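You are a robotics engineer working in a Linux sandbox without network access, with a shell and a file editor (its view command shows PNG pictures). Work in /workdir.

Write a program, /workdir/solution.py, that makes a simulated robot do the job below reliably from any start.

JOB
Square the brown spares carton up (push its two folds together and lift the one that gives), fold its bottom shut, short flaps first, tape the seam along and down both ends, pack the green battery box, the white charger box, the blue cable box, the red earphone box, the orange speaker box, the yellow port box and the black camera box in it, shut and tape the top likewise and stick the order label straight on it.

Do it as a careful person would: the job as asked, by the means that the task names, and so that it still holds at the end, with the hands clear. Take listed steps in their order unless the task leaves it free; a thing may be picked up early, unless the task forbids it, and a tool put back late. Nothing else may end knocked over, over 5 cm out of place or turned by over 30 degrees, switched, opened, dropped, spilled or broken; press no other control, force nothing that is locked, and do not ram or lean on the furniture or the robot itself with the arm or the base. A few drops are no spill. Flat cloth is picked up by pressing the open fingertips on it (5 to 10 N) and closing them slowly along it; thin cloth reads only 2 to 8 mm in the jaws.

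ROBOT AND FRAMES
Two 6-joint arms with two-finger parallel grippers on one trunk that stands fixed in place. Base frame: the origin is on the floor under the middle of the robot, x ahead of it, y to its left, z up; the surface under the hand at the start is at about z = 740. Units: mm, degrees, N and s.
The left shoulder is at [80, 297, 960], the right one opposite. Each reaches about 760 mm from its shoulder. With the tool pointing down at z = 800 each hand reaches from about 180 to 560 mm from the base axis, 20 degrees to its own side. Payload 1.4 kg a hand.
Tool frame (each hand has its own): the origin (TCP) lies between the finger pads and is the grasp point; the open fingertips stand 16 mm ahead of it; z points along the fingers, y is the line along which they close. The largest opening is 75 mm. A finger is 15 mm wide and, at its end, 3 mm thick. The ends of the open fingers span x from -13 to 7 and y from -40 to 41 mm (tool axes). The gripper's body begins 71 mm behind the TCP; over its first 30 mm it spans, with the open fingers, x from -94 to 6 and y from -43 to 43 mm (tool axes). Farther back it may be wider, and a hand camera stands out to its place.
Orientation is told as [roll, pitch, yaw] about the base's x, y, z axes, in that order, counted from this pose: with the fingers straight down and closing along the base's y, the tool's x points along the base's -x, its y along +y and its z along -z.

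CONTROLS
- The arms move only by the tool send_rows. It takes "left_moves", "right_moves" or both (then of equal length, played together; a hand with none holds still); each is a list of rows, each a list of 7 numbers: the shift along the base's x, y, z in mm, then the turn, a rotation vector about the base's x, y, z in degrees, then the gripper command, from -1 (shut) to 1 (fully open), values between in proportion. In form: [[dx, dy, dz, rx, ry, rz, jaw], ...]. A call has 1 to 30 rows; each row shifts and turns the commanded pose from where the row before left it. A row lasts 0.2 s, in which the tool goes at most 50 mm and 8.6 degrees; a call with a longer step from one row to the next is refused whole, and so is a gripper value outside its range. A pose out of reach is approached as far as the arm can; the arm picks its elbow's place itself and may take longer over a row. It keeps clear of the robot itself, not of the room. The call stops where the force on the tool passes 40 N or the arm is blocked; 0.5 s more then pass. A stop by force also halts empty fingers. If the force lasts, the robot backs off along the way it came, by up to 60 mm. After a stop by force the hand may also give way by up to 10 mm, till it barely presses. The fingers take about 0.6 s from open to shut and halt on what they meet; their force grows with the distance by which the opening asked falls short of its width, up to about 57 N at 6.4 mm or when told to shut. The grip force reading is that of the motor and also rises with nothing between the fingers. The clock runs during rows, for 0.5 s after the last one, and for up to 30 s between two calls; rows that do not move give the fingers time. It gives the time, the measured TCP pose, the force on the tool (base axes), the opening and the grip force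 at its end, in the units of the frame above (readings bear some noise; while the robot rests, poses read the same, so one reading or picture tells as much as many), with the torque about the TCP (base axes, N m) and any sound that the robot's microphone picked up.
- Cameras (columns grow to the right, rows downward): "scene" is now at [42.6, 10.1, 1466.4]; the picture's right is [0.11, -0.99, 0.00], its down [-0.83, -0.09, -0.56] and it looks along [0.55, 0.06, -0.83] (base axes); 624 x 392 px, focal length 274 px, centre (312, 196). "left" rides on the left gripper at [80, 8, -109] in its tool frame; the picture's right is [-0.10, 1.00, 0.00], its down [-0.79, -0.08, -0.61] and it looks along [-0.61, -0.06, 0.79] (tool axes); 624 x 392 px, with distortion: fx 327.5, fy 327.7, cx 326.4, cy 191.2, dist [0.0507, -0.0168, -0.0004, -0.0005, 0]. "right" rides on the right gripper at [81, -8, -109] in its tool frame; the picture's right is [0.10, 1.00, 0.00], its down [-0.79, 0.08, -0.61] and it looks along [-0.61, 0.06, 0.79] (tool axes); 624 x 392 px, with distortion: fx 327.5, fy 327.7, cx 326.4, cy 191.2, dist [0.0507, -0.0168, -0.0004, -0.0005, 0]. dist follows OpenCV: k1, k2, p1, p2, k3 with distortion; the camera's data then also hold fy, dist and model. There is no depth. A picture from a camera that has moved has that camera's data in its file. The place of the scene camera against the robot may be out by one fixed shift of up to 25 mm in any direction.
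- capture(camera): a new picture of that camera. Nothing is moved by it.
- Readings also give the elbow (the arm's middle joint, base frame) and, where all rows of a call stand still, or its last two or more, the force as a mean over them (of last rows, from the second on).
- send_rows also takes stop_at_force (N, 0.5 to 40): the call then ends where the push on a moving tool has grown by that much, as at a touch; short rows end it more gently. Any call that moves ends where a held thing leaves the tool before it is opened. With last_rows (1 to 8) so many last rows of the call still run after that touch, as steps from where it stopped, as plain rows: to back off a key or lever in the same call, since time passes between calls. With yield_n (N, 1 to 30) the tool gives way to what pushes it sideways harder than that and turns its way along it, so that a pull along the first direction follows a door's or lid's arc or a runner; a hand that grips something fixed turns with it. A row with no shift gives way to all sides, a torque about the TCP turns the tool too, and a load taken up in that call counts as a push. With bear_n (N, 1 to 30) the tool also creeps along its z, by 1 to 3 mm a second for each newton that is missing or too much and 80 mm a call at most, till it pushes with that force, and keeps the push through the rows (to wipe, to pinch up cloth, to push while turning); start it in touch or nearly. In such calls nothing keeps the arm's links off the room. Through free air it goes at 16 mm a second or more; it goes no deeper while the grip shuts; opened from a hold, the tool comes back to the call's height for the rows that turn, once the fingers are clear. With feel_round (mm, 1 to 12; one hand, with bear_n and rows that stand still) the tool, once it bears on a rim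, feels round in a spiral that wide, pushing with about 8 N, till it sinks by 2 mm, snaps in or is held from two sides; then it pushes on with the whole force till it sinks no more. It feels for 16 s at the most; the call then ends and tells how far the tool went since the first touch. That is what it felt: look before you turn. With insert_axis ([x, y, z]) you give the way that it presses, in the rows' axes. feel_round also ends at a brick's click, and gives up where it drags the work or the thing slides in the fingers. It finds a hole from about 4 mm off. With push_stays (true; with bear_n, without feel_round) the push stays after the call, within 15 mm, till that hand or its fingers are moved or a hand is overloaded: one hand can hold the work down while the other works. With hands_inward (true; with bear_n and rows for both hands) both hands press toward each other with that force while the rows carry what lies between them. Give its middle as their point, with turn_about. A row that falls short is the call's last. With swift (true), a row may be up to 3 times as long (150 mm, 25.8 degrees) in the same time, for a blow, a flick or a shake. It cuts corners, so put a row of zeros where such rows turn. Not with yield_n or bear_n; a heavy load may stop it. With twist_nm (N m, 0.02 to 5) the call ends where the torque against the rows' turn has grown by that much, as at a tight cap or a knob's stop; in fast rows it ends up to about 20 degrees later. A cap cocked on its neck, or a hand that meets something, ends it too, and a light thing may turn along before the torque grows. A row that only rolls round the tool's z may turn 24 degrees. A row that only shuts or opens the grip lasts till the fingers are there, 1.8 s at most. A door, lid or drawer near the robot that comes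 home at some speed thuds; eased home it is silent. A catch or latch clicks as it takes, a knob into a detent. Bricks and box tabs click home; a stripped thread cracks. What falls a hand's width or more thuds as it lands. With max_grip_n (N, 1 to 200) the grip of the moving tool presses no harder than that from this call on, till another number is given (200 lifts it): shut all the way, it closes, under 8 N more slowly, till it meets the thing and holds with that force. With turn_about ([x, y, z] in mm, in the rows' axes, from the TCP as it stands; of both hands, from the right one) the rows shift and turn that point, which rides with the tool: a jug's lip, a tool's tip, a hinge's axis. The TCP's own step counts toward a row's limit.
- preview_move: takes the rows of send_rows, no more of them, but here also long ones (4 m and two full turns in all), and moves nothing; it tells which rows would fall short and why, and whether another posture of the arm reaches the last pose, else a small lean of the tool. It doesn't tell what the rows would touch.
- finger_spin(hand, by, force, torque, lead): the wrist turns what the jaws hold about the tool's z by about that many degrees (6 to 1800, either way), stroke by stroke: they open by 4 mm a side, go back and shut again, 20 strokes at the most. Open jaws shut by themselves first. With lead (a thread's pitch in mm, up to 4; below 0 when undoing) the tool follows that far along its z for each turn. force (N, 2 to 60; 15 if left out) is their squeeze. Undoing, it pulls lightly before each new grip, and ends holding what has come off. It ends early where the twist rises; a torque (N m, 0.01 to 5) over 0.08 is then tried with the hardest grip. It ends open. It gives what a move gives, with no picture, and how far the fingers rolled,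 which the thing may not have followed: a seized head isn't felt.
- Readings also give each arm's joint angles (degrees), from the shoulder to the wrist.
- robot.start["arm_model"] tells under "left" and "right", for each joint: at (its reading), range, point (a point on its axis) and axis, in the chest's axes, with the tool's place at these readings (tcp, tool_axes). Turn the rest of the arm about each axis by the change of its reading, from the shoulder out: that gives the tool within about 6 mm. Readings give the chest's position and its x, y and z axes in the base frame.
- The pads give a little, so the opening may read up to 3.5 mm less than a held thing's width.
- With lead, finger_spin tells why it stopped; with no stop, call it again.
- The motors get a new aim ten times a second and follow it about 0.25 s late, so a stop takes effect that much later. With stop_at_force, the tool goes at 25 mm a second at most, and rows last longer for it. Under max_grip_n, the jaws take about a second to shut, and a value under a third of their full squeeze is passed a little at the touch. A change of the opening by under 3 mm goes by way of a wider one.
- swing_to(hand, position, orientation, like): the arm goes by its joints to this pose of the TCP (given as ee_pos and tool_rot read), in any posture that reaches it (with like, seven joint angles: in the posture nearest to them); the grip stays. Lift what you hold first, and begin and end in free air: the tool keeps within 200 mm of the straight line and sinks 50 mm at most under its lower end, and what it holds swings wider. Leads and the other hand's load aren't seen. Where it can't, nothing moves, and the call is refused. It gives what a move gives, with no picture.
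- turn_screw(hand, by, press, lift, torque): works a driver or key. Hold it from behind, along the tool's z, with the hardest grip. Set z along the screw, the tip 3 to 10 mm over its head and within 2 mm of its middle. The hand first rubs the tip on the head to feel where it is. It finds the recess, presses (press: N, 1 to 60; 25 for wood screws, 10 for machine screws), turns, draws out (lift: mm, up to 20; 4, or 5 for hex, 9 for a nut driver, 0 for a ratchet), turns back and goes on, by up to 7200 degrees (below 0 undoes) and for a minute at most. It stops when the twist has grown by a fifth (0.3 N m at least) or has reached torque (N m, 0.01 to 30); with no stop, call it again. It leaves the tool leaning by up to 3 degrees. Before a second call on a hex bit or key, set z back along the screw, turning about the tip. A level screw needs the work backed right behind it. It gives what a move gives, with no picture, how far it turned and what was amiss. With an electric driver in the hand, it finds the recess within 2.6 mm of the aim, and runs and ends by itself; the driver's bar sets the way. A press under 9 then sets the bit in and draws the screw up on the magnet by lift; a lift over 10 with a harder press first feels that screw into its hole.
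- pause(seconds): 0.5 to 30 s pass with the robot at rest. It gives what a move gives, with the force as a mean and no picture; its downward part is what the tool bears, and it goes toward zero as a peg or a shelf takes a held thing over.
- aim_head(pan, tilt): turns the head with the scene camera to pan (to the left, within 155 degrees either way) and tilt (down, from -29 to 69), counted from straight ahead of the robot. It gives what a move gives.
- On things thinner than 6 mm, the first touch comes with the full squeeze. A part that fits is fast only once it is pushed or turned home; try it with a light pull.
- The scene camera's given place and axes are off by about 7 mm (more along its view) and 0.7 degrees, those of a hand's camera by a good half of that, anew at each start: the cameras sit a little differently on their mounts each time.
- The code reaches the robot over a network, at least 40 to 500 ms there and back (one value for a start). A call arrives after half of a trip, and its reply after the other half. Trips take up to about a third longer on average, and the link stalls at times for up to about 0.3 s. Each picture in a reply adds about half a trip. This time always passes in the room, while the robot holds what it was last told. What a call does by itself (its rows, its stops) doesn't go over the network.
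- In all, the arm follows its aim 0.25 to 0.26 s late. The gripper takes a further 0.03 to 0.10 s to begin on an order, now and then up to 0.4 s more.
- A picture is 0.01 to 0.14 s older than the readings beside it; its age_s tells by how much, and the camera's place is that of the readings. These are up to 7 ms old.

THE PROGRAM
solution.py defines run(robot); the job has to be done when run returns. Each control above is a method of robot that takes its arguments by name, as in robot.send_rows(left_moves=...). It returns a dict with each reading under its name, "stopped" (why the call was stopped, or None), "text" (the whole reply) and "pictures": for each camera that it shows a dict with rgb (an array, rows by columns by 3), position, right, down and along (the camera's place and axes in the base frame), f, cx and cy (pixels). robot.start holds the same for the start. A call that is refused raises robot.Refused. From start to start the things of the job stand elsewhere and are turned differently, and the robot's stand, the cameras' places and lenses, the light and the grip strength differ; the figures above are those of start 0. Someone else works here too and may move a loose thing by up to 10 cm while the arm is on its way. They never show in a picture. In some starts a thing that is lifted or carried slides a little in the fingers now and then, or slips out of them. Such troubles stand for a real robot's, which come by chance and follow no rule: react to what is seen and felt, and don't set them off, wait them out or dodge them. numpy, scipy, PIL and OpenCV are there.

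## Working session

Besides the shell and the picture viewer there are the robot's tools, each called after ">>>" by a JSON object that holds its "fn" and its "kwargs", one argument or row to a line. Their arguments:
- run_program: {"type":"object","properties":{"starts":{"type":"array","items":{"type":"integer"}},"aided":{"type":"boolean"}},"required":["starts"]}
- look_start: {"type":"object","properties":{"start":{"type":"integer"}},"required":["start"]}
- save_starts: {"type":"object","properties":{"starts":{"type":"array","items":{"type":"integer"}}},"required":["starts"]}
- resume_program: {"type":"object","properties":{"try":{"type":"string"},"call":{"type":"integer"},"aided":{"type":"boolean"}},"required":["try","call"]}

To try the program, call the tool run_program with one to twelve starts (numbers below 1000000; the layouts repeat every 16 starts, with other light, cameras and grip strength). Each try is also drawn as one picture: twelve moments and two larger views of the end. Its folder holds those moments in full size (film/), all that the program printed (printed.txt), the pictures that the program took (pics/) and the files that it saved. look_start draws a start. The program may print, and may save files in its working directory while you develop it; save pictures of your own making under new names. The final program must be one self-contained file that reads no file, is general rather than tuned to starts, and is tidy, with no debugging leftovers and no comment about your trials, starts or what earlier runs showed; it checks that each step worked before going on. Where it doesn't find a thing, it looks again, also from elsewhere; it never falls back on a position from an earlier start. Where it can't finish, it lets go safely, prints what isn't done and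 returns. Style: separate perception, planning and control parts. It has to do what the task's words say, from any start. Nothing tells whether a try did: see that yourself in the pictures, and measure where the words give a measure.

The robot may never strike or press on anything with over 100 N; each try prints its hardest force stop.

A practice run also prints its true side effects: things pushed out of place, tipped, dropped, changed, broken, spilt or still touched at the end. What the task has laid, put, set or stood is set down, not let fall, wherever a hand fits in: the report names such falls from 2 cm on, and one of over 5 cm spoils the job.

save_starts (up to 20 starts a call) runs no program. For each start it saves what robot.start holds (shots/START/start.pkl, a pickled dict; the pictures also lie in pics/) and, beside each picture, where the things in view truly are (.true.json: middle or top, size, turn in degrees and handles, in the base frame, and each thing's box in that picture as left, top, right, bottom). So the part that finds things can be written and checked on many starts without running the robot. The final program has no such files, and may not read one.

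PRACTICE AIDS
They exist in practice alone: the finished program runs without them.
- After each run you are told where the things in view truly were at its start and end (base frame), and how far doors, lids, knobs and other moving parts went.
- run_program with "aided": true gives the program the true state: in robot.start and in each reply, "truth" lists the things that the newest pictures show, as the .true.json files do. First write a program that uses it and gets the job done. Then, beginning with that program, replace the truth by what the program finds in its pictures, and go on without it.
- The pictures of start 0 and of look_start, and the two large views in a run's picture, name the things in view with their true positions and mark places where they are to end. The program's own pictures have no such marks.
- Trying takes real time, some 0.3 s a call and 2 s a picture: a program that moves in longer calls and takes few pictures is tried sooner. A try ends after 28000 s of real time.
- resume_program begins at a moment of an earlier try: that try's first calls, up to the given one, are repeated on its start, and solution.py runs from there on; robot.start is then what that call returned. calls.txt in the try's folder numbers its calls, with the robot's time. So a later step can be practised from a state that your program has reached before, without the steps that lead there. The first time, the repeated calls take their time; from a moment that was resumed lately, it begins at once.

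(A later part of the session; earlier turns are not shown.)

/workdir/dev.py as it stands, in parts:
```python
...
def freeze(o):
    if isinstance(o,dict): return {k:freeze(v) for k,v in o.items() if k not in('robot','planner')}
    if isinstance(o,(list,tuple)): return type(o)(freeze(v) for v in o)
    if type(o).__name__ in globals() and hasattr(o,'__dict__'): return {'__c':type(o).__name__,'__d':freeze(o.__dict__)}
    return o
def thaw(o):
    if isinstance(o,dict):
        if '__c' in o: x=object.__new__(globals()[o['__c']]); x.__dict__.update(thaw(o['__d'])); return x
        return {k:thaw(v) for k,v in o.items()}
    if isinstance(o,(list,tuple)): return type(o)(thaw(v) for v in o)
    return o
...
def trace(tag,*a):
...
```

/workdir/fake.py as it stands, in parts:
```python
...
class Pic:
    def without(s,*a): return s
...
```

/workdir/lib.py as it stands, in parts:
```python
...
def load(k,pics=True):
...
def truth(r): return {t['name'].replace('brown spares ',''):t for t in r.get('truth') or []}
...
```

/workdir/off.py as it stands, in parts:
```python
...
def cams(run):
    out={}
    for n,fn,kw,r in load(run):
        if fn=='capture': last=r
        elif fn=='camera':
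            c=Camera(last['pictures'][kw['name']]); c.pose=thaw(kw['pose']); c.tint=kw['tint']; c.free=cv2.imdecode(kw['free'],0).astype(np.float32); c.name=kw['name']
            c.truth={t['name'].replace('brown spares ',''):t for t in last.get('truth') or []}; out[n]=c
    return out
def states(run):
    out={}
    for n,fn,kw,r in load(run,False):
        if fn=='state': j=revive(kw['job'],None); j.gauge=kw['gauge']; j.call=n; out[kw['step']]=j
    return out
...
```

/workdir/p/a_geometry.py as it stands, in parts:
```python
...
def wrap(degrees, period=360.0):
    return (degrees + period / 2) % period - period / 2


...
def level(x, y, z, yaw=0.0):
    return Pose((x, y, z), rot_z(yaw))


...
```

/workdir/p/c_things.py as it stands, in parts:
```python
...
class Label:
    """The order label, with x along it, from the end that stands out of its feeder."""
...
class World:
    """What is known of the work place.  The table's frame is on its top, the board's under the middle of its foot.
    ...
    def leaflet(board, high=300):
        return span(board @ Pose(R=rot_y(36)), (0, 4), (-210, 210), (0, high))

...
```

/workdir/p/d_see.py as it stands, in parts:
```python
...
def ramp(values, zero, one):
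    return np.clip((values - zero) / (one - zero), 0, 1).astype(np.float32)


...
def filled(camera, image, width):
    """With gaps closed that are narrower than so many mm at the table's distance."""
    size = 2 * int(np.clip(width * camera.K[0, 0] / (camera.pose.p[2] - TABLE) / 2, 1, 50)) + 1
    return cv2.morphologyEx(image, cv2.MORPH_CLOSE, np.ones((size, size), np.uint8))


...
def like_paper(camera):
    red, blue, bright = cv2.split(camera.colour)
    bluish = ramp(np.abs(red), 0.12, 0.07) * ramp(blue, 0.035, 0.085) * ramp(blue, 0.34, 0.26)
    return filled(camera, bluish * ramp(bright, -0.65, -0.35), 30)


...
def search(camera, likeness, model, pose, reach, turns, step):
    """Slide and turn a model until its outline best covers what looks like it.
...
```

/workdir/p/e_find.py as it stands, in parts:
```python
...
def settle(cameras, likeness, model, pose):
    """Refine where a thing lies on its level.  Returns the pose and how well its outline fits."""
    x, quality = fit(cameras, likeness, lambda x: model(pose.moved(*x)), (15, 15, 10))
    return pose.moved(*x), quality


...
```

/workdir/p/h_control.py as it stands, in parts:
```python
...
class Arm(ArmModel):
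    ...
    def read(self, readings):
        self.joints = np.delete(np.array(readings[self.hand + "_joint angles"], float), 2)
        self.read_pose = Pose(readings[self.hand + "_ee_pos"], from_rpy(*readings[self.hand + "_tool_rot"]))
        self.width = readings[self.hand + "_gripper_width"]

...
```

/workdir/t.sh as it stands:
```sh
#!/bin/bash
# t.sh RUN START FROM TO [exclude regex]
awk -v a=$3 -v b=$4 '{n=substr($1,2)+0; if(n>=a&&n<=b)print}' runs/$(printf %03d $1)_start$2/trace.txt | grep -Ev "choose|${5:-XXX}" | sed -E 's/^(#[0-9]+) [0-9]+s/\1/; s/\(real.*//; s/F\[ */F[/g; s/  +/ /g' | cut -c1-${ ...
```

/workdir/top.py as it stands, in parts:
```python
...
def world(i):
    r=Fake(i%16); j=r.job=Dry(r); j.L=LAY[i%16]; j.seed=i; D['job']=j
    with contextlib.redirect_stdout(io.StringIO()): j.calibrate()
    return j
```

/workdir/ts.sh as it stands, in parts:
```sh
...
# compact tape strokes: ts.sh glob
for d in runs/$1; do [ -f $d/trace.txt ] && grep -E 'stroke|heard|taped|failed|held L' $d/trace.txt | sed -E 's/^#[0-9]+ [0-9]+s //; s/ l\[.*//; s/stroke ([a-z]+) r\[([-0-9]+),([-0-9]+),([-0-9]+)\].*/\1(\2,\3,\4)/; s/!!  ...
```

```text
truly, at the end (base frame, mm): brown spares carton middle [463.0, 58.0, 792.0], turned -29.0 degrees; order label middle [416.0, -71.0, 845.0], turned -119.0 degrees; brown spares carton back top flap middle [404.0, -58.0, 843.0], turned to 90.1 degrees (shut 90.0, open 0.0); red tape gun middle [398.0, -353.0, 769.0], turned 6.0 degrees; brown spares carton back wall middle [383.0, -96.0, 792.0], turned to 91.3 degrees (shut 90.0, open 0.0); brown spares carton left top flap middle [354.0, 19.0, 839.0], turned to 89.9 degrees (shut 90.0, open 0.0); brown spares carton left wall middle [316.0, 39.0, 792.0], turned to 88.7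 degrees (shut 90.0, open 0.0); brown spares carton front top flap middle [442.0, 20.0, 843.0], turned to 90.2 degrees (shut 90.0, open 0.0); brown spares carton right top flap middle [492.0, -58.0, 839.0], turned to 90.1 degrees (shut 90.0, open 0.0); brown spares carton back bottom flap middle [404.0, -58.0, 742.0], turned to 90.0 degrees (shut 90.0, open 0.0); brown spares carton right wall middle [530.0, -78.0, 792.0], turned to 88.7 degrees (shut 90.0, open 0.0)
truly, parts that move: brown spares carton back bottom flap turns from 90 (shut) to 0 (open) degrees: 0 at the start, 0 to 90.3 on the way, 90 at the end; brown spares carton back wall turns from 90 (shut) to 0 (open) degrees: 178 at the start, 45 to 178 on the way, 91.3 at the end; brown spares carton front bottom flap turns from 90 (shut) to 0 (open) degrees: 0 at the start, -0.5 to 90.3 on the way, 90 at the end; brown spares carton left bottom flap turns from 90 (shut) to 0 (open) degrees: 0 at the start, 0 to 145.3 on the way, 89.7 at the end; brown spares carton left wall turns from 90 (shut) to 0 (open) degrees: 2 at the start, 2 to 135 on the way, 88.7 at the end; brown spares carton back top flap turns from 90 (shut) to 0 (open) degrees: 0 at the start, -1.1 to 90.1 on the way, 90.1 at the end; brown spares carton left top flap turns from 90 (shut) to 0 (open) degrees: 0 at the start, -1.6 to 141.3 on the way, 89.9 at the end; brown spares carton front top flap turns from 90 (shut) to 0 (open) degrees: 0 at the start, 0 to 90.3 on the way, 90.2 at the end
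#157 386s !! stopped in row 6 (right hand): the held thing left the tool; the commanded pose is now the measured one
Drawing back, as stopped in row 6 (right hand): the held thing left the tool; the commanded pose is now the measured one.
The order is packed, taped and labelled.
#467 1170s end real 901 cpu 14

start 54: the program ran to its end; ended at 980 s after 431 calls; force stops 0; side effects: none; picture: runs/064_start54/film.png
truly, at the start (base frame, mm): brown spares carton middle [395.0, 74.0, 742.0], turned -92.0 degrees; green battery box middle [420.0, 323.0, 749.0], turned 61.0 degrees; brown spares carton inside top [351.0, 76.0, 828.0], turned -92.0 degrees; white charger box middle [292.0, 290.0, 757.0], turned -71.0 degrees; blue cable box middle [575.0, 249.0, 752.0], turned 171.0 degrees; red earphone box middle [258.0, 402.0, 754.0], turned -28.0 degrees; orange speaker box middle [539.0, 353.0, 753.0], turned -30.0 degrees; yellow port box middle [265.0, -277.0, 750.0], turned -89.0 degrees; black camera box middle [398.0, 413.0, 751.0], turned 1.0 degrees; order label middle [645.0, -331.0, 815.0], turned -124.0 degrees; brown spares carton back bottom flap middle [295.0, -92.0, 752.0], turned to 0.0 degrees (shut 90.0, open 0.0); brown spares carton front bottom flap middle [301.0, 78.0, 742.0], turned to 0.0 degrees (shut 90.0, open 0.0); brown spares carton back wall middle [388.0, -96.0, 752.0], turned to 178.0 degrees (shut 90.0, open 0.0); brown spares carton left bottom flap middle [307.0, 113.0, 749.0], turned to 0.0 degrees (shut 90.0, open 0.0); brown spares carton left wall middle [397.0, 109.0, 749.0], turned to 2.0 degrees (shut 90.0, open 0.0); brown spares carton back top flap middle [482.0, -99.0, 752.0], turned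 to 0.0 degrees (shut 90.0, open 0.0)
truly, at the end (base frame, mm): brown spares carton middle [462.0, 100.0, 792.0], turned -27.0 degrees; order label middle [421.0, -30.0, 845.0], turned -118.0 degrees; brown spares carton left top flap middle [355.0, 59.0, 839.0], turned to 90.0 degrees (shut 90.0, open 0.0); red tape gun middle [402.0, -311.0, 769.0], turned 4.0 degrees; brown spares carton left wall middle [316.0, 77.0, 792.0], turned to 88.7 degrees (shut 90.0, open 0.0); brown spares carton front top flap middle [443.0, 62.0, 843.0], turned to 90.2 degrees (shut 90.0, open 0.0); brown spares carton back top flap middle [407.0, -17.0, 843.0], turned to 90.2 degrees (shut 90.0, open 0.0); brown spares carton back wall middle [387.0, -56.0, 792.0], turned to 91.3 degrees (shut 90.0, open 0.0); brown spares carton right top flap middle [494.0, -14.0, 839.0], turned to 90.0 degrees (shut 90.0, open 0.0)
truly, parts that move: brown spares carton back bottom flap turns from 90 (shut) to 0 (open) degrees: 0 at the start, 0 to 90.3 on the way, 90 at the end; brown spares carton front bottom flap turns from 90 (shut) to 0 (open) degrees: 0 at the start, -0.8 to 90.3 on the way, 90 at the end; brown spares carton back wall turns from 90 (shut) to 0 (open) degrees: 178 at the start, 45 to 178 on the way, 91.3 at the end; brown spares carton left bottom flap turns from 90 (shut) to 0 (open) degrees: 0 at the start, 0 to 147.3 on the way, 89.7 at the end; brown spares carton left wall turns from 90 (shut) to 0 (open) degrees: 2 at the start, 2 to 135 on the way, 88.7 at the end; brown spares carton back top flap turns from 90 (shut) to 0 (open) degrees: 0 at the start, -1.7 to 90.3 on the way, 90.2 at the end; brown spares carton left top flap turns from 90 (shut) to 0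 (open) degrees: 0 at the start, 0 to 145.9 on the way, 90 at the end; brown spares carton front top flap turns from 90 (shut) to 0 (open) degrees: 0 at the start, 0 to 90.3 on the way, 90.2 at the end
The order is packed, taped and labelled.
#431 979s end real 786 cpu 15

start 55: the program ran to its end; ended at 953 s after 400 calls; force stops 0; side effects: none; picture: runs/064_start55/film.png
truly, at the start (base frame, mm): green battery box middle [547.0, 227.0, 749.0], turned 51.0 degrees; brown spares carton inside top [479.0, -79.0, 828.0], turned -100.0 degrees; white charger box middle [379.0, 130.0, 757.0], turned 167.0 degrees; blue cable box middle [722.0, -102.0, 752.0], turned 53.0 degrees; red earphone box middle [421.0, 231.0, 754.0], turned -140.0 degrees; orange speaker box middle [678.0, 191.0, 753.0], turned 149.0 degrees; yellow port box middle [480.0, -414.0, 750.0], turned -116.0 degrees; black camera box middle [743.0, 35.0, 751.0], turned 151.0 degrees; brown spares carton back bottom flap middle [400.0, -237.0, 752.0], turned to 0.0 degrees (shut 90.0, open 0.0); brown spares carton front bottom flap middle [431.0, -70.0, 742.0], turned to 0.0 degrees (shut 90.0, open 0.0); brown spares carton left bottom flap middle [441.0, -36.0, 749.0], turned to 0.0 degrees (shut 90.0, open 0.0); brown spares carton back wall middle [492.0, -254.0, 752.0], turned to 178.0 degrees (shut 90.0, open 0.0); open hand-over box middle [660.0, 450.0, 782.0], turned 0.0 degrees; brown spares carton left wall middle [529.0, -52.0, 749.0], turned to 2.0 degrees (shut 90.0, open 0.0); brown spares carton back top flap middle [585.0, -271.0, 752.0], turned to 0.0 degrees (shut 90.0, open 0.0); brown spares carton front top flap middle [615.0, -103.0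, 742.0], turned to 0.0 degrees (shut 90.0, open 0.0)
truly, at the end (base frame, mm): brown spares carton middle [468.0, -67.0, 792.0], turned -115.0 degrees; green battery box middle [381.0, -116.0, 756.0], turned -25.0 degrees; brown spares carton inside top [390.0, -30.0, 748.0], turned -115.0 degrees; white charger box middle [474.0, 290.0, 757.0], turned 54.0 degrees; blue cable box middle [587.0, -159.0, 760.0], turned -98.0 degrees; red earphone box middle [421.0, 231.0, 754.0], turned -140.0 degrees; orange speaker box middle [678.0, 191.0, 753.0], turned 149.0 degrees; yellow port box middle [377.0, -595.0, 750.0], turned -98.0 degrees; black camera box middle [743.0, 35.0, 751.0], turned 151.0 degrees; order label middle [779.0, -458.0, 815.0], turned -147.0 degrees; brown spares carton right top flap middle [337.0, -142.0, 882.0], turned to -0.0 degrees (shut 90.0, open 0.0); brown spares carton right wall middle [337.0, -142.0, 792.0], turned to 88.6 degrees (shut 90.0, open 0.0); brown spares carton left top flap middle [441.0, 79.0, 882.0], turned to -0.0 degrees (shut 90.0, open 0.0); brown spares carton back top flap middle [309.0, 4.0, 886.0], turned to -1.0 degrees (shut 90.0, open 0.0); brown spares carton front top flap middle [468.0, -67.0, 886.0], turned to 0.7 degrees (shut 90.0, open 0.0); brown spares carton right bottom flap middle [354.0, -102.0, 746.0], turned to 89.8 degrees (shut 90.0, open 0.0)
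truly, parts that move: brown spares carton back bottom flap turns from 90 (shut) to 0 (open) degrees: 0 at the start, 0 to 90.3 on the way, 90 at the end; brown spares carton front bottom flap turns from 90 (shut) to 0 (open) degrees: 0 at the start, -0.4 to 90.3 on the way, 90 at the end; brown spares carton left bottom flap turns from 90 (shut) to 0 (open) degrees: 0 at the start, 0 to 143.3 on the way, 89.8 at the end; brown spares carton back wall turns from 90 (shut) to 0 (open) degrees: 178 at the start, 45 to 178 on the way, 91.4 at the end; brown spares carton left wall turns from 90 (shut) to 0 (open) degrees: 2 at the start, 2 to 135 on the way, 88.6 at the end; brown spares carton back top flap turns from 90 (shut) to 0 (open) degrees: 0 at the start, -1 to 1.3 on the way, -1 at the end; brown spares carton front top flap turns from 90 (shut) to 0 (open) degrees: 0 at the start, 0 to 1 on the way, 0.7 at the end; brown spares carton left top flap turns from 90 (shut) to 0 (open) degrees: 0 at the start, 0 to 0 on the way, -0 at the end
Drawing back, as a move of the right hand leads out of its reach.
Drawing back, as the blue box cannot be taken as it lies.
Drawing back, as the right hand has missed its grasp.
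Drawing back, as the right hand has missed its grasp.
Drawing back, as the right hand has missed its grasp.
Stopped at step 12, as the right hand has missed its grasp.
Not done: pack the blue box; pack the yellow box; pack the red box; pack the white box; pack the black box; pack the orange box; fold the short flaps of the top; turn the top's seam to the gun; shut and tape the top; stick the label on.
#400 952s end real 665 cpu 16

start 56: the program ran to its end; ended at 1222 s after 484 calls; force stops 0; side effects: none; picture: runs/064_start56/film.png
truly, at the start (base frame, mm): brown spares carton middle [387.0, 98.0, 742.0], turned -89.0 degrees; green battery box middle [584.0, 106.0, 749.0], turned -150.0 degrees; brown spares carton inside top [342.0, 97.0, 828.0], turned -89.0 degrees; white charger box middle [265.0, 300.0, 757.0], turned -74.0 degrees; blue cable box middle [436.0, 268.0, 752.0], turned -98.0 degrees; red earphone box middle [364.0, 380.0, 754.0], turned -163.0 degrees; orange speaker box middle [585.0, 222.0, 753.0], turned 178.0 degrees; yellow port box middle [310.0, -267.0, 750.0], turned -60.0 degrees; black camera box middle [575.0, 364.0, 751.0], turned 25.0 degrees; order label middle [651.0, -319.0, 815.0], turned -134.0 degrees; brown spares carton back bottom flap middle [295.0, -73.0, 752.0], turned to 0.0 degrees (shut 90.0, open 0.0); brown spares carton front bottom flap middle [293.0, 96.0, 742.0], turned to 0.0 degrees (shut 90.0, open 0.0); brown spares carton back wall middle [389.0, -72.0, 752.0], turned to 178.0 degrees (shut 90.0, open 0.0); brown spares carton left bottom flap middle [296.0, 132.0, 749.0], turned to 0.0 degrees (shut 90.0, open 0.0); brown spares carton left wall middle [386.0,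 133.0, 749.0], turned to 2.0 degrees (shut 90.0, open 0.0); brown spares carton back top flap middle [482.0, -71.0, 752.0], turned to 0.0 degrees (shut 90.0, open 0.0)
truly, at the end (base frame, mm): brown spares carton middle [457.0, 99.0, 792.0], turned -28.0 degrees; order label middle [414.0, -30.0, 845.0], turned -119.0 degrees; brown spares carton left top flap middle [349.0, 59.0, 839.0], turned to 90.0 degrees (shut 90.0, open 0.0); red tape gun middle [400.0, -309.0, 769.0], turned 5.0 degrees; brown spares carton left wall middle [310.0, 79.0, 792.0], turned to 88.5 degrees (shut 90.0, open 0.0); brown spares carton front top flap middle [437.0, 61.0, 843.0], turned to 90.2 degrees (shut 90.0, open 0.0); brown spares carton back top flap middle [399.0, -18.0, 843.0], turned to 90.2 degrees (shut 90.0, open 0.0); brown spares carton back wall middle [379.0, -56.0, 792.0], turned to 91.5 degrees (shut 90.0, open 0.0); brown spares carton right top flap middle [487.0, -17.0, 839.0], turned to 90.0 degrees (shut 90.0, open 0.0)
truly, parts that move: brown spares carton back bottom flap turns from 90 (shut) to 0 (open) degrees: 0 at the start, 0 to 90.3 on the way, 90 at the end; brown spares carton front bottom flap turns from 90 (shut) to 0 (open) degrees: 0 at the start, -0.8 to 90.3 on the way, 90 at the end; brown spares carton back wall turns from 90 (shut) to 0 (open) degrees: 178 at the start, 45 to 178 on the way, 91.5 at the end; brown spares carton left bottom flap turns from 90 (shut) to 0 (open) degrees: 0 at the start, 0 to 147.9 on the way, 89.7 at the end; brown spares carton left wall turns from 90 (shut) to 0 (open) degrees: 2 at the start, 2 to 135 on the way, 88.5 at the end; brown spares carton back top flap turns from 90 (shut) to 0 (open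) degrees: 0 at the start, -1.6 to 90.3 on the way, 90.2 at the end; brown spares carton left top flap turns from 90 (shut) to 0 (open) degrees: 0 at the start, -1.5 to 145.9 on the way, 90 at the end; brown spares carton front top flap turns from 90 (shut) to 0 (open) degrees: 0 at the start, 0 to 90.3 on the way, 90.2 at the end
#382 963s !! stopped in row 6 (right hand): the held thing left the tool; the commanded pose is now the measured one
Drawing back, as stopped in row 6 (right hand): the held thing left the tool; the commanded pose is now the measured one.
The order is packed, taped and labelled.
#484 1221s end real 957 cpu 15

start 57: the program ran to its end; ended at 1126 s after 482 calls; force stops 0; side effects: none; picture: runs/064_start57/film.png
truly, at the start (base frame, mm): brown spares carton middle [514.0, -56.0, 742.0], turned -88.0 degrees; green battery box middle [501.0, 157.0, 749.0], turned -89.0 degrees; brown spares carton inside top [470.0, -58.0, 828.0], turned -88.0 degrees; white charger box middle [382.0, 141.0, 757.0], turned -61.0 degrees; blue cable box middle [596.0, 129.0, 752.0], turned 21.0 degrees; red earphone box middle [398.0, 241.0, 754.0], turned -26.0 degrees; orange speaker box middle [646.0, 226.0, 753.0], turned -30.0 degrees; yellow port box middle [400.0, -434.0, 750.0], turned -97.0 degrees; black camera box middle [512.0, 246.0, 751.0], turned -87.0 degrees; order label middle [767.0, -439.0, 815.0], turned -137.0 degrees; brown spares carton left bottom flap middle [423.0, -25.0, 749.0], turned to 0.0 degrees (shut 90.0, open 0.0); brown spares carton front bottom flap middle [421.0, -60.0, 742.0], turned to 0.0 degrees (shut 90.0, open 0.0); brown spares carton left wall middle [513.0, -21.0, 749.0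], turned to 2.0 degrees (shut 90.0, open 0.0); brown spares carton back bottom flap middle [428.0, -230.0, 752.0], turned to 0.0 degrees (shut 90.0, open 0.0); brown spares carton right bottom flap middle [433.0, -265.0, 745.0], turned to -0.0 degrees (shut 90.0, open 0.0); brown spares carton left top flap middle [603.0, -17.0, 749.0], turned to 0.0 degrees (shut 90.0, open 0.0)
truly, at the end (base frame, mm): brown spares carton middle [476.0, 41.0, 792.0], turned -36.0 degrees; order label middle [419.0, -82.0, 845.0], turned -127.0 degrees; brown spares carton back top flap middle [402.0, -67.0, 843.0], turned to 90.3 degrees (shut 90.0, open 0.0); brown spares carton back wall middle [377.0, -101.0, 792.0], turned to 91.5 degrees (shut 90.0, open 0.0); brown spares carton left top flap middle [364.0, 17.0, 839.0], turned to 90.0 degrees (shut 90.0, open 0.0); brown spares carton left wall middle [328.0, 42.0, 792.0], turned to 88.5 degrees (shut 90.0, open 0.0); brown spares carton right top flap middle [489.0, -78.0, 839.0], turned to 90.1 degrees (shut 90.0, open 0.0); brown spares carton front top flap middle [451.0, 6.0, 843.0], turned to 90.2 degrees (shut 90.0, open 0.0); brown spares carton right wall middle [525.0, -103.0, 792.0], turned to 88.5 degrees (shut 90.0, open 0.0); red tape gun middle [499.0, -458.0, 769.0], turned 6.0 degrees
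truly, parts that move: brown spares carton left bottom flap turns from 90 (shut) to 0 (open) degrees: 0 at the start, 0 to 146.6 on the way, 89.7 at the end; brown spares carton front bottom flap turns from 90 (shut) to 0 (open) degrees: 0 at the start, -0.7 to 90.3 on the way, 90 at the end; brown spares carton left wall turns from 90 (shut) to 0 (open) degrees: 2 at the start, 2 to 135 on the way, 88.5 at the end; brown spares carton back bottom flap turns from 90 (shut) to 0 (open) degrees: 0 at the start, 0 to 90.3 on the way, 90 at the end; brown spares carton right bottom flap turns from 90 (shut) to 0 (open) degrees: -0 at the start, -0 to 150.6 on the way, 89.7 at the end; brown spares carton left top flap turns from 90 (shut) to 0 (open) degrees: 0 at the start, 0 to 141.3 on the way, 90 at the end; brown spares carton back wall turns from 90 (shut) to 0 (open) degrees: 178 at the start, 45 to 178 on the way, 91.5 at the end; brown spares carton front top flap turns from 90 (shut) to 0 (open) degrees: 0 at the start, 0 to 90.3 on the way, 90.2 at the end
The order is packed, taped and labelled.
#482 1125s end real 856 cpu 14

start 58: the program ran to its end; ended at 1053 s after 462 calls; force stops 4, the hardest at 45 N; side effects: none; picture: runs/064_start58/film.png
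truly, at the start (base frame, mm): brown spares carton middle [435.0, 95.0, 742.0], turned -90.0 degrees; green battery box middle [506.0, 274.0, 749.0], turned 47.0 degrees; brown spares carton inside top [390.0, 95.0, 828.0], turned -90.0 degrees; white charger box middle [635.0, 372.0, 757.0], turned 108.0 degrees; blue cable box middle [637.0, 126.0, 752.0], turned 145.0 degrees; red earphone box middle [317.0, 343.0, 754.0], turned -175.0 degrees; orange speaker box middle [418.0, 407.0, 753.0], turned 38.0 degrees; yellow port box middle [334.0, -258.0, 750.0], turned -87.0 degrees; black camera box middle [650.0, 221.0, 751.0], turned -41.0 degrees; order label middle [671.0, -288.0, 815.0], turned -132.0 degrees; brown spares carton back bottom flap middle [341.0, -75.0, 752.0], turned to 0.0 degrees (shut 90.0, open 0.0); brown spares carton front bottom flap middle [341.0, 95.0, 742.0], turned to 0.0 degrees (shut 90.0, open 0.0); brown spares carton left bottom flap middle [345.0, 130.0, 749.0], turned to 0.0 degrees (shut 90.0, open 0.0); brown spares carton back wall middle [435.0, -75.0, 752.0], turned to 178.0 degrees (shut 90.0, open 0.0); brown spares carton left wall middle [435.0, 130.0, 749.0], turned to 2.0 degrees (shut 90.0, open 0.0); brown spares carton back top flap middle [529.0, -75.0, 752.0], turned to 0.0 degrees (shut 90.0, open 0.0)
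truly, at the end (base frame, mm): brown spares carton middle [496.0, 143.0, 792.0], turned -33.0 degrees; green battery box middle [521.0, 57.0, 756.0], turned 57.0 degrees; white charger box middle [435.0, 50.0, 760.0], turned 58.0 degrees; blue cable box middle [490.0, 6.0, 759.0], turned -122.0 degrees; black camera box middle [468.0, 101.0, 782.0], turned -122.0 degrees; order label middle [671.0, -288.0, 815.0], turned -132.0 degrees; brown spares carton left top flap middle [383.0, 115.0, 855.0], turned to 69.1 degrees (shut 90.0, open 0.0); brown spares carton front top flap middle [495.0, 143.0, 886.0], turned to 1.3 degrees (shut 90.0, open 0.0); brown spares carton left wall middle [348.0, 136.0, 792.0], turned to 88.4 degrees (shut 90.0, open 0.0); brown spares carton back top flap middle [406.0, -4.0, 886.0], turned to 1.4 degrees (shut 90.0, open 0.0); red tape gun middle [451.0, -308.0, 769.0], turned 5.0 degrees; brown spares carton left bottom flap middle [385.0, 113.0, 745.0], turned to 89.7 degrees (shut 90.0, open 0.0); brown spares carton back wall middle [405.0, -5.0, 792.0], turned to 91.6 degrees (shut 90.0, open 0.0); brown spares carton right top flap middle [516.0, 26.0, 843.0], turned to 85.4 degrees (shut 90.0, open 0.0)
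truly, parts that move: brown spares carton back bottom flap turns from 90 (shut) to 0 (open) degrees: 0 at the start, -1.4 to 90.4 on the way, 90 at the end; brown spares carton front bottom flap turns from 90 (shut) to 0 (open) degrees: 0 at the start, -1.4 to 90.3 on the way, 90 at the end; brown spares carton left bottom flap turns from 90 (shut) to 0 (open) degrees: 0 at the start, 0 to 147.1 on the way, 89.7 at the end; brown spares carton back wall turns from 90 (shut) to 0 (open) degrees: 178 at the start, 45 to 178 on the way, 91.6 at the end; brown spares carton left wall turns from 90 (shut) to 0 (open) degrees: 2 at the start, 2 to 135 on the way, 88.4 at the end; brown spares carton back top flap turns from 90 (shut) to 0 (open) degrees: 0 at the start, -1.9 to 11 on the way, 1.4 at the end; brown spares carton left top flap turns from 90 (shut) to 0 (open) degrees: 0 at the start, 0 to 115.1 on the way, 69.1 at the end; brown spares carton front top flap turns from 90 (shut) to 0 (open) degrees: 0 at the start, 0 to 5.5 on the way, 1.3 at the end
#386 909s !! stopped in row 2 (right hand): the force on the tool passed its limit at 45 N (the readings are from after the stop); the commanded pose is now the measured one
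Drawing back, as stopped in row 2 (right hand): the force on the tool passed its limit at 45 N (the readings are from after the stop); the commanded pose is now the measured one.
#404 941s !! stopped in row 2 (right hand): the force on the tool passed its limit at 44 N (the readings are from after the stop); the commanded pose is now the measured one
Drawing back, as stopped in row 2 (right hand): the force on the tool passed its limit at 44 N (the readings are from after the stop); the commanded pose is now the measured one.
#422 973s !! stopped in row 2 (right hand): the force on the tool passed its limit at 43 N (the readings are from after the stop); the commanded pose is now the measured one
Drawing back, as stopped in row 2 (right hand): the force on the tool passed its limit at 43 N (the readings are from after the stop); the commanded pose is now the measured one.
#440 1005s !! stopped in row 2 (right hand): the force on the tool passed its limit at 43 N (the readings are from after the stop); the commanded pose is now the measured one
Drawing back, as stopped in row 2 (right hand): the force on the tool passed its limit at 43 N (the readings are from after the stop); the commanded pose is now the measured one.
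Stopped at step 20, as stopped in row 2 (right hand): the force on the tool passed its limit at 43 N (the readings are from after the stop); the commanded pose is now the measured one.
Not done: shut and tape the top; stick the label on.
#462 1052s end real 763 cpu 16

start 59: the program ran to its end; ended at 1117 s after 546 calls; force stops 0; side effects: none; picture: runs/064_start59/film.png
truly, at the start (base frame, mm): brown spares carton middle [443.0, 59.0, 742.0], turned -92.0 degrees; green battery box middle [350.0, 286.0, 749.0], turned 46.0 degrees; brown spares carton inside top [399.0, 61.0, 828.0], turned -92.0 degrees; white charger box middle [427.0, 401.0, 757.0], turned -130.0 degrees; blue cable box middle [513.0, 240.0, 752.0], turned 85.0 degrees; red earphone box middle [248.0, 265.0, 754.0], turned -9.0 degrees; orange speaker box middle [539.0, 401.0, 753.0], turned 68.0 degrees; yellow port box middle [291.0, -266.0, 750.0], turned -83.0 degrees; black camera box middle [322.0, 396.0, 751.0], turned -93.0 degrees; order label middle [659.0, -309.0, 815.0], turned -127.0 degrees; brown spares carton back bottom flap middle [343.0, -107.0, 752.0], turned to 0.0 degrees (shut 90.0, open 0.0); brown spares carton front bottom flap middle [349.0, 62.0, 742.0], turned to 0.0 degrees (shut 90.0, open 0.0); brown spares carton left bottom flap middle [355.0, 97.0, 749.0], turned to 0.0 degrees (shut 90.0, open 0.0); brown spares carton back wall middle [437.0, -111.0, 752.0], turned to 178.0 degrees (shut 90.0, open 0.0); brown spares carton left wall middle [444.0, 94.0, 749.0], turned to 2.0 degrees (shut 90.0, open 0.0); brown spares carton left top flap middle [534.0, 91.0, 749.0], turned to 0.0 degrees (shut 90.0, open 0.0)
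truly, at the end (base frame, mm): brown spares carton middle [463.0, 68.0, 792.0], turned -33.0 degrees; order label middle [407.0, -62.0, 845.0], turned -124.0 degrees; red tape gun middle [405.0, -309.0, 769.0], turned 5.0 degrees; brown spares carton back top flap middle [395.0, -43.0, 843.0], turned to 90.2 degrees (shut 90.0, open 0.0); brown spares carton left top flap middle [351.0, 37.0, 839.0], turned to 90.0 degrees (shut 90.0, open 0.0); brown spares carton back wall middle [372.0, -80.0, 792.0], turned to 91.1 degrees (shut 90.0, open 0.0); brown spares carton left wall middle [315.0, 60.0, 792.0], turned to 88.9 degrees (shut 90.0, open 0.0); brown spares carton front top flap middle [440.0, 32.0, 843.0], turned to 90.2 degrees (shut 90.0, open 0.0); brown spares carton right top flap middle [483.0, -49.0, 839.0], turned to 90.0 degrees (shut 90.0, open 0.0); brown spares carton right wall middle [520.0, -71.0, 792.0], turned to 88.9 degrees (shut 90.0, open 0.0); brown spares carton back bottom flap middle [395.0, -43.0, 742.0], turned to 90.0 degrees (shut 90.0, open 0.0)
truly, parts that move: brown spares carton back bottom flap turns from 90 (shut) to 0 (open) degrees: 0 at the start, 0 to 90.3 on the way, 90 at the end; brown spares carton front bottom flap turns from 90 (shut) to 0 (open) degrees: 0 at the start, -0.7 to 90.3 on the way, 90 at the end; brown spares carton left bottom flap turns from 90 (shut) to 0 (open) degrees: 0 at the start, 0 to 147.3 on the way, 89.7 at the end; brown spares carton back wall turns from 90 (shut) to 0 (open) degrees: 178 at the start, 45 to 178 on the way, 91.1 at the end; brown spares carton left wall turns from 90 (shut) to 0 (open) degrees: 2 at the start, 2 to 135 on the way, 88.9 at the end; brown spares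 carton left top flap turns from 90 (shut) to 0 (open) degrees: 0 at the start, 0 to 145.9 on the way, 90 at the end; brown spares carton front top flap turns from 90 (shut) to 0 (open) degrees: 0 at the start, 0 to 90.3 on the way, 90.2 at the end; brown spares carton back top flap turns from 90 (shut) to 0 (open) degrees: 0 at the start, -1.2 to 90.3 on the way, 90.2 at the end
Drawing back, as the tape has not taken on the carton.
#193 403s !! stopped in row 7 (right hand): the held thing left the tool; the commanded pose is now the measured one
Drawing back, as stopped in row 7 (right hand): the held thing left the tool; the commanded pose is now the measured one.
#258 543s !! stopped in row 5 (left hand): the arm was blocked (hand on something outside); the commanded pose is now the measured one
Drawing back, as stopped in row 5 (left hand): the arm was blocked (hand on something outside); the commanded pose is now the measured one.
The order is packed, taped and labelled.
#546 1116s end real 892 cpu 17
```

```bash
cd /workdir
grep -H " label " runs/064_start49/trace.txt | cut -d: -f2 | cut -c1-120; grep -h " label [0-9.]* [0-9.]* \[" runs/064_start5[13467]/trace.txt | cut -c1-80 | tr '\n' ' '; echo; grep -n "check" runs/064_start49/trace.txt | awk '$5-$4>0.03' | cut -c1-220; for s in 48 49 50 51 52 53 54 55 56 57 58 59; do echo -n "$s: "; grep squeezed runs/064_start$s/trace.txt | sed -E 's/.*squeezed ([-0-9.]+).*R\(miss\[[-0-9]+,([-0-9]+),([-0-9]+)\].*/\1(\2,\3)/' | tr '\n' ' '; echo; done
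```

```text
#33 71s label 0.82 1.00 [724,-436,815]/-30(e-4,1,0/-1)
#549 1105s == 20 stick the label on (real 848 cpu 16)
#551 1110s label 0.39 0.48 [724,-441,815]/-30(e-4,-4,0/-1)
#551 1110s failed the label is not on its feeder
#562 1127s label 0.38 0.47 [725,-440,815]/-30(e-3,-3,0/-1)
#562 1127s failed the label is not on its feeder
#573 1144s label 0.39 0.46 [725,-441,815]/-30(e-3,-4,0/-1)
#573 1144s failed the label is not on its feeder
#584 1161s label 0.41 0.48 [725,-441,815]/-30(e-3,-4,0/-1)
#584 1161s failed the label is not on its feeder
#33 73s label 0.54 0.20 [685,-474,815]/-22(e-6,12,0/30) #35 79s label 0.40 0.50 [785,-604,815]/-23(e94,-118,0/29) #37 82s label 0.59 0.51 [687,-482,815]/-52(e-4,3,0/0) #492 1074s label 0.68 0.50 [690,-485,815]/-52(e-2,0,0/0) #517 1131s label 0.90 1.00 [407,-70,844]/-27(e0,-3,0/-1) #33 81s label 0.77 0.79 [632,-341,815]/-45(e-1,1,0/1) #427 1074s label 0.82 0.74 [634,-346,815]/-45(e0,-4,0/0) #452 1137s label 0.85 0.96 [405,-69,844]/-28(e-2,1,0/0) #33 73s label 0.74 0.80 [635,-334,815]/-34(e-2,0,0/0) #391 892s label 0.77 0.69 [633,-337,815]/-33(e-4,-3,0/1) #416 950s label 0.87 1.00 [412,-33,844]/-28(e-1,0,0/-1) #33 80s label 0.69 0.69 [645,-324,815]/-43(e-1,0,0/0) #444 1123s label 0.76 0.68 [645,-325,815]/-44(e-1,-1,0/0) #469 1187s label 0.86 1.00 [406,-35,844]/-28(e-3,0,0/1) #33 78s label 0.72 0.73 [760,-433,815]/-46(e-5,3,0/0) #442 1035s label 0.77 0.62 [766,-435,815]/-46(e1,0,0/1) #467 1094s label 0.91 1.00 [418,-83,844]/-36(e1,-4,0/0) 
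215:#417 839s check 0.59 0.70 [428,-24,792] h-95 Z[0,0,1] a87 f[2,0,2,2] TRUE e[9,-1,0] r[0,0,-1] a88 fb90 lb90 rb90
48: 4(2,1) 4(-16,2) 4(-11,8) 4(-10,9) 4(17,19) 
49: 4(4,-3) 6(3,-2) 6(3,6) 6(7,8) 6(9,9) 6(16,7) 
50: 4(8,6) -0.85(9,5) -0.85(-15,1) -0.85(-11,7) -0.85(-10,8) -0.85(18,19) 
51: 4(1,-4) 7(0,-7) 10(-1,-8) 10(0,-4) 10(-15,5) 10(-13,8) 10(-12,9) 10(17,18) 
52: 4(3,-1) 4(-37,-16) 4(1,8) 4(6,11) 4(5,12) 4(8,4) 
53: 4(9,0) 4(13,12) 4(10,9) 4(13,17) 4(13,7) 
54: 4(11,4) 0.52(11,4) 0.52(-11,3) 0.52(-8,9) 0.52(-8,10) 0.52(18,21) 
55: 4(9,-2) 6(9,-4) 8(8,-5) 8(9,6) 8(11,5) 8(11,6) 8(13,4) 
56: 4(7,3) 1.85(8,3) 1.85(-13,3) 1.85(-6,12) 1.85(-4,13) 1.85(19,19) 
57: 4(6,0) 4(-14,3) 4(-13,8) 4(-11,9) 4(20,17) 
58: 4(11,4) 0.76(11,3) 0.76(-10,2) 0.76(-5,10) 0.76(-4,14) 0.76(16,20) 
59: 4(9,5) 0.03(9,2) 1.48(9,1) 3(8,1) 3(12,6) 3(14,6) 3(17,10) 3(12,4) 
```

```bash
cd /workdir && sed -n 60,150p p/d_see.py; cat > w36.py <<'E'
from off import *
ims=[]
for run,n in (('64_49',551),('64_51',33),('64_51',492)):
    c=cams(run)[n]; m=like_paper(c); ims.append(np.hstack([c.rgb,np.dstack([np.uint8(m*255)]*3)]))
cv2.imwrite('pics/o.png',cv2.resize(np.vstack(ims)[...,::-1],None,fx=.75,fy=.75))
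E
OMP_NUM_THREADS=1 timeout 300 python3 w36.py
```

```text
        """The unbalanced colours of those of a grid of points that are in view."""
        pixels = self.project(points)
        return sample(self.raw_colour, pixels)[sample(self.free, pixels) > 0.9]


def sample(image, pixels):
    pixels = pixels.astype(np.float32)
    return cv2.remap(image, pixels[..., 0], pixels[..., 1], cv2.INTER_LINEAR)


def ramp(values, zero, one):
    return np.clip((values - zero) / (one - zero), 0, 1).astype(np.float32)


def grid(x, y, z, count=30):
    return np.dstack(np.meshgrid(np.linspace(*x, count), np.linspace(*y, count), [z]))


# Each of the following tells, from 0 to 1, how much each pixel of a picture looks like something.

CARD_COLOUR = vec(0.16, -0.18, -0.3)
HUES = {"red": 7, "blue": 122, "green": 200, "yellow": 275}
TAPE_HUE = 310


def filled(camera, image, width):
    """With gaps closed that are narrower than so many mm at the table's distance."""
    size = 2 * int(np.clip(width * camera.K[0, 0] / (camera.pose.p[2] - TABLE) / 2, 1, 50)) + 1
    return cv2.morphologyEx(image, cv2.MORPH_CLOSE, np.ones((size, size), np.uint8))


def like_card(camera):
    red, blue, _ = cv2.split(camera.colour)
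    return ramp(red - blue, 0.1, 0.27) * ramp(red + 0.35 * blue, 0.0, 0.05) * ramp(blue + 0.3 * red, 0.0, -0.05)


def like_table(camera):
    red, blue, bright = cv2.split(camera.colour)
    return ramp(np.abs(red + 0.15 * blue), 0.04, 0.015) * ramp(np.abs(blue + 0.02), 0.1, 0.06) * ramp(bright, -0.9, -0.6)


def like_paper(camera):
    red, blue, bright = cv2.split(camera.colour)
    bluish = ramp(np.abs(red), 0.12, 0.07) * ramp(blue, 0.035, 0.085) * ramp(blue, 0.34, 0.26)
    return filled(camera, bluish * ramp(bright, -0.65, -0.35), 30)


def like_hue(camera, hue):
    red, blue, _ = cv2.split(camera.colour)
    along, across = red * cos(hue) + blue * sin(hue), blue * cos(hue) - red * sin(hue)
    weakest = 0.3 if 260 < hue < 330 else 0.14
    return ramp(along, weakest, weakest + 0.16) * ramp(np.abs(across) - 0.2 * along, 0.09, 0.03)


def like_gun(camera):
    return filled(camera, np.maximum(like_hue(camera, 0), like_hue(camera, TAPE_HUE)), 12)


def like_orange(camera):
    """Card is as red only where it is much darker."""
    red, blue, bright = cv2.split(camera.colour)
    return ramp(red + 0.25 * np.clip(bright, -0.8, 0), 0.15, 0.23) * ramp(blue + 0.2 * red, 0.0, -0.08)


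def like_black(camera):
    """Darker than what is round it.  From near by it also shows bluer than a shadow."""
    red, blue, bright = cv2.split(camera.colour)
    dark = ramp(np.minimum(filled(camera, bright, 80), 0.1) - bright, 0.2, 0.5)
    least = np.interp(camera.pose.p[2] - TABLE, (450, 700), (0.02, -0.35))
    return dark * ramp(np.abs(red), 0.2, 0.13) * ramp(blue, least, least + 0.06) * ramp(blue, 0.45, 0.35)


def like_box(camera, box):
    """With its print and its bar code filled in."""
    if box.name == "white":
        return like_paper(camera)
    like = {"orange": like_orange, "black": like_black}.get(box.name) or partial(like_hue, hue=HUES[box.name])
    steepness = abs(unit(camera.pose.p - box.pose.p)[2])
    return filled(camera, like(camera) * camera.free, 28 * steepness)


def search(camera, likeness, model, pose, reach, turns, step):
    """Slide and turn a model until its outline best covers what looks like it.

    model(pose) gives convex parts.  Returns the score (1 at best) and the pose.
    """
    height = pose.p[2]
    outlines = [[camera.cast(part, height)[:, :2] - pose.p[:2] for part in model(pose.moved(0, 0, turn))] for turn in turns]
    rim = 4
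    half = int(max(np.abs(part).max() for parts in outlines for part in parts) / step) + rim + 1
    slide = int(reach / step)[ WARN:0@3.353] global loadsave.cpp:1063 imwrite_ Unsupported depth image for selected encoder is fallbacked to CV_8U.
```

View /workdir/pics/o.png

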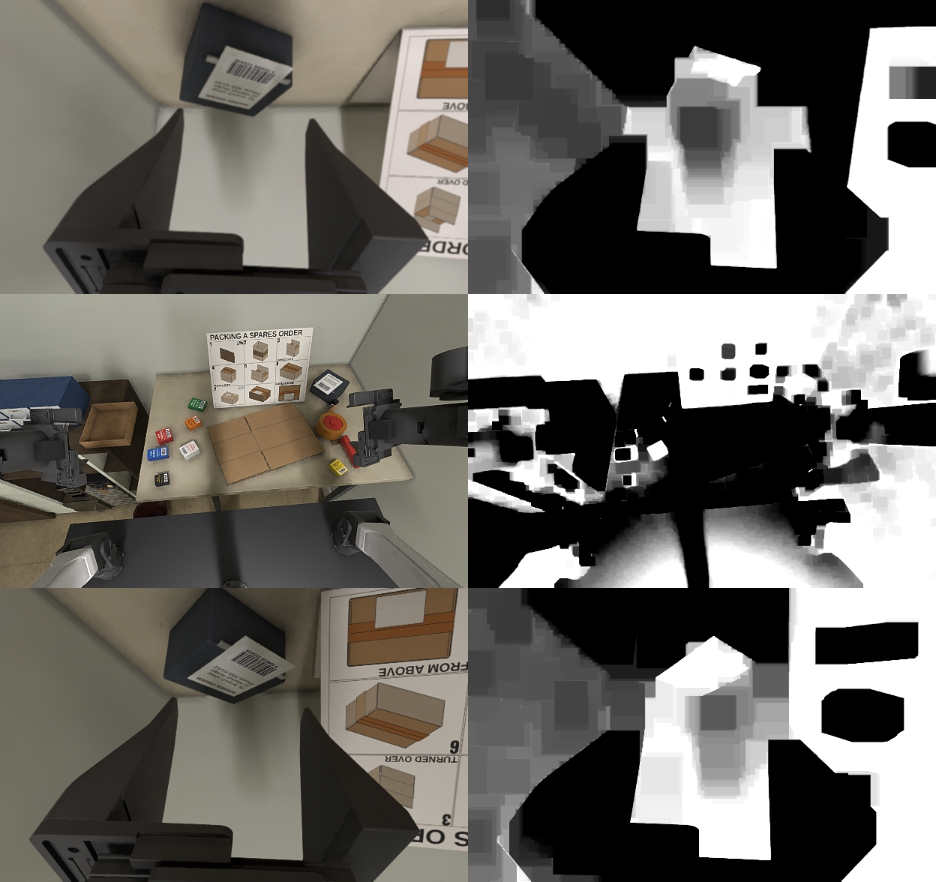

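```bash
cd /workdir && cat > lb.py <<'E'
from off import *
import glob,re,os
if not os.path.exists('cache/lb.pkl'):
    S=[]
    for d in sorted(glob.glob('runs/064_*')+glob.glob('runs/055_*')+glob.glob('runs/051_*')):
        run=d[6:8]+'_'+d.split('start')[1]; L=[(int(m[0]),m[1]) for m in re.findall(r'#(\d+) \d+s label [\d.]+ [\d.]+ \[\S+,(\d+)\]',open(d+'/trace.txt').read())]
        if not L: continue
        C=cams(run); st=states(run); j=st[max(st)]
        for n,z in L:
            n=max(k for k in C if k<=n); c=C[n]
            if z!='815': c=C[n-2]
            t=c.truth.get('order label')
            if t: S.append((run,n,c,z,j.world.table,j.world.board,level(*(np.array(t['centre'])+j.gauge),t['yaw']+90)))
    pickle.dump(freeze(S),open('cache/lb.pkl','wb'))
S=thaw(pickle.load(open('cache/lb.pkl','rb')))
def mk(b0,b1,g0,gap):
    def like(camera):
        red, blue, bright = cv2.split(camera.colour)
        return filled(camera, ramp(np.abs(red), 0.12, 0.07) * ramp(blue,b0,b1) * ramp(blue, 0.34, 0.26)*ramp(bright,g0,g0+.3), gap)
    return like
for par in [(.035,.085,-.65,30),(.035,.085,-.65,10),(.02,.06,-.75,10),(.02,.06,-.75,14),(.01,.05,-.85,10)]:
    like=mk(*par); R={}
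    for run,n,c,z,table,board,T in S:
        kind='stuck' if z!='815' else 'survey' if n<60 else 'close'
        if kind=='survey':
            if c.name!='scene': continue
            a=(table@level(100,-300,75,-40),160,range(-60,61,5)); c=c.without([World.leaflet(board).corners])
        else: a=(level(*T.p[:2]+(5,-4),float(z),T.yaw+3),110 if kind=='close' else 40,range(-30,31,3))
        s,l=search(c,like(c),Label.parts,*a,3); l,q=settle([c],like,Label.parts,l)
        R.setdefault(kind,[]).append((s,q,np.linalg.norm((l.p-T.p)[:2]),abs(wrap(l.yaw-T.yaw,180))))
    print(par,*['%s %d s%.2f/%.2f q%.2f/%.2f e%.0f/%.0f a%.1f/%.1f |'%(k,len(v),v[:,0].min(),np.median(v[:,0]),v[:,1].min(),np.median(v[:,1]),np.median(v[:,2]),v[:,2].max(),np.median(v[:,3]),v[:,3].max()) for k,v in ((k,np.array(v)) for k,v in R.items())])
E
OMP_NUM_THREADS=1 timeout 560 python3 lb.py; W=170 ./t.sh 64 50 218 290 'gun|check' | head -40
```

```text
(0.035, 0.085, -0.65, 30) survey 34 s0.54/0.72 q0.20/0.77 e5/27 a0.2/30.5 | close 18 s0.13/0.70 q0.18/0.63 e4/106 a0.7/35.0 | stuck 9 s0.85/0.88 q0.96/1.00 e2/4 a0.1/0.6 |
(0.035, 0.085, -0.65, 10) survey 34 s0.73/0.89 q0.71/0.98 e4/7 a0.4/0.7 | close 18 s0.13/0.78 q0.61/0.82 e4/106 a0.8/35.0 | stuck 9 s0.85/0.88 q0.96/1.00 e2/4 a0.1/0.6 |
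(0.02, 0.06, -0.75, 10) survey 34 s0.67/0.83 q0.55/0.97 e5/7 a0.3/0.8 | close 18 s0.13/0.74 q0.52/0.76 e4/108 a0.8/35.0 | stuck 9 s0.88/0.90 q0.98/1.00 e2/4 a0.2/0.5 |
(0.02, 0.06, -0.75, 14) survey 34 s0.65/0.72 q0.53/0.68 e5/37 a0.3/1.0 | close 18 s0.13/0.74 q0.42/0.70 e4/108 a0.8/35.0 | stuck 9 s0.88/0.90 q0.98/1.00 e2/4 a0.2/0.5 |
(0.01, 0.05, -0.85, 10) survey 34 s0.65/0.76 q0.52/0.75 e5/8 a0.3/0.7 | close 18 s0.13/0.73 q0.42/0.67 e4/106 a0.8/34.8 | stuck 9 s0.89/0.91 q0.98/1.00 e2/4 a0.2/0.6 |
#218 carton 3 0.83 0.75 [399,-14,792] h-89 Z[0,0,1] a87 f[2,1,1,2] TRUE e[0,1,0] r[0,0,0] a87 
#218 == 10 pack the green box 
#218 shifting gre650,63(e-2,-2,0/-2)
#220 box (0.80 gre654,68(e3,3,0/0))
#221 over L(miss[4,0,8] F[-0.8 0.3 0. ] w75.2)
#223 took L(miss[6,0,8] F[-0.7 0.1 0.2] w53.0) (60 72 54)
#224 !! stopped in row 5 (left hand): the held thing left the tool; the commanded pose is now the measured one
#224 failed stopped in row 5 (left hand): the held thing left the tool; the commanded pose is now the measured one
#235 carton 3 0.83 0.82 [399,-16,792] h-89 Z[0,0,1] a88 f[1,1,1,2] TRUE e[0,0,0] r[0,0,0] a87 
#238 packed (0.13 gre415,-127(e-223,-204,16/-85)) [112,16,-80]
#240 boxes (0.14 gre495,-431(e-142,-508,0/50))
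#242 boxes (0.19 gre541,293(e-96,217,0/-60))
#244 boxes (0.77 gre633,80(e-4,4,0/2))
#246 box (0.92 gre641,77(e4,1,0/1))
#247 over L(miss[3,0,6] F[0.1 -0.3 -0.6] w74.9)
#249 took L(miss[8,0,8] F[-0.2 -0.2 -0.6] w53.0) (54 72 54)
#252 !! stopped in row 8 (left hand): the held thing left the tool; the commanded pose is now the measured one
#252 failed stopped in row 8 (left hand): the held thing left the tool; the commanded pose is now the measured one
#263 carton 3 0.83 0.85 [398,-16,792] h-89 Z[0,0,1] a88 f[1,1,1,1] TRUE e[0,0,0] r[0,0,0] a87 
#266 packed (0.13 gre414,-128(e-211,-201,16/-84)) [113,16,-80]
#268 boxes (0.14 gre495,-431(e-130,-504,0/51))
#270 boxes (0.19 gre541,293(e-84,221,0/-59))
#272 boxes (0.72 gre621,76(e-4,4,0/1))
#274 box (0.08 gre590,47(e30,11,0/-83))
#276 boxes (0.14 gre495,-431(e-64,-468,0/50))
#278 boxes (0.19 gre543,291(e-16,255,0/-60))
#280 boxes (0.69 gre556,39(e-4,3,0/0))
#280 shifting gre556,39(e-4,3,0/0)
#280 slide None
#280 failed the green box cannot be taken as it lies
#288 carton 3 0.82 0.77 [398,-15,792] h-89 Z[0,0,1] a88 f[2,1,1,2] TRUE e[0,1,0] r[0,0,0] a87 
#289 shifting gre556,39(e-4,3,0/0)
#289 slide None
#289 failed the green box cannot be taken as it lies
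```

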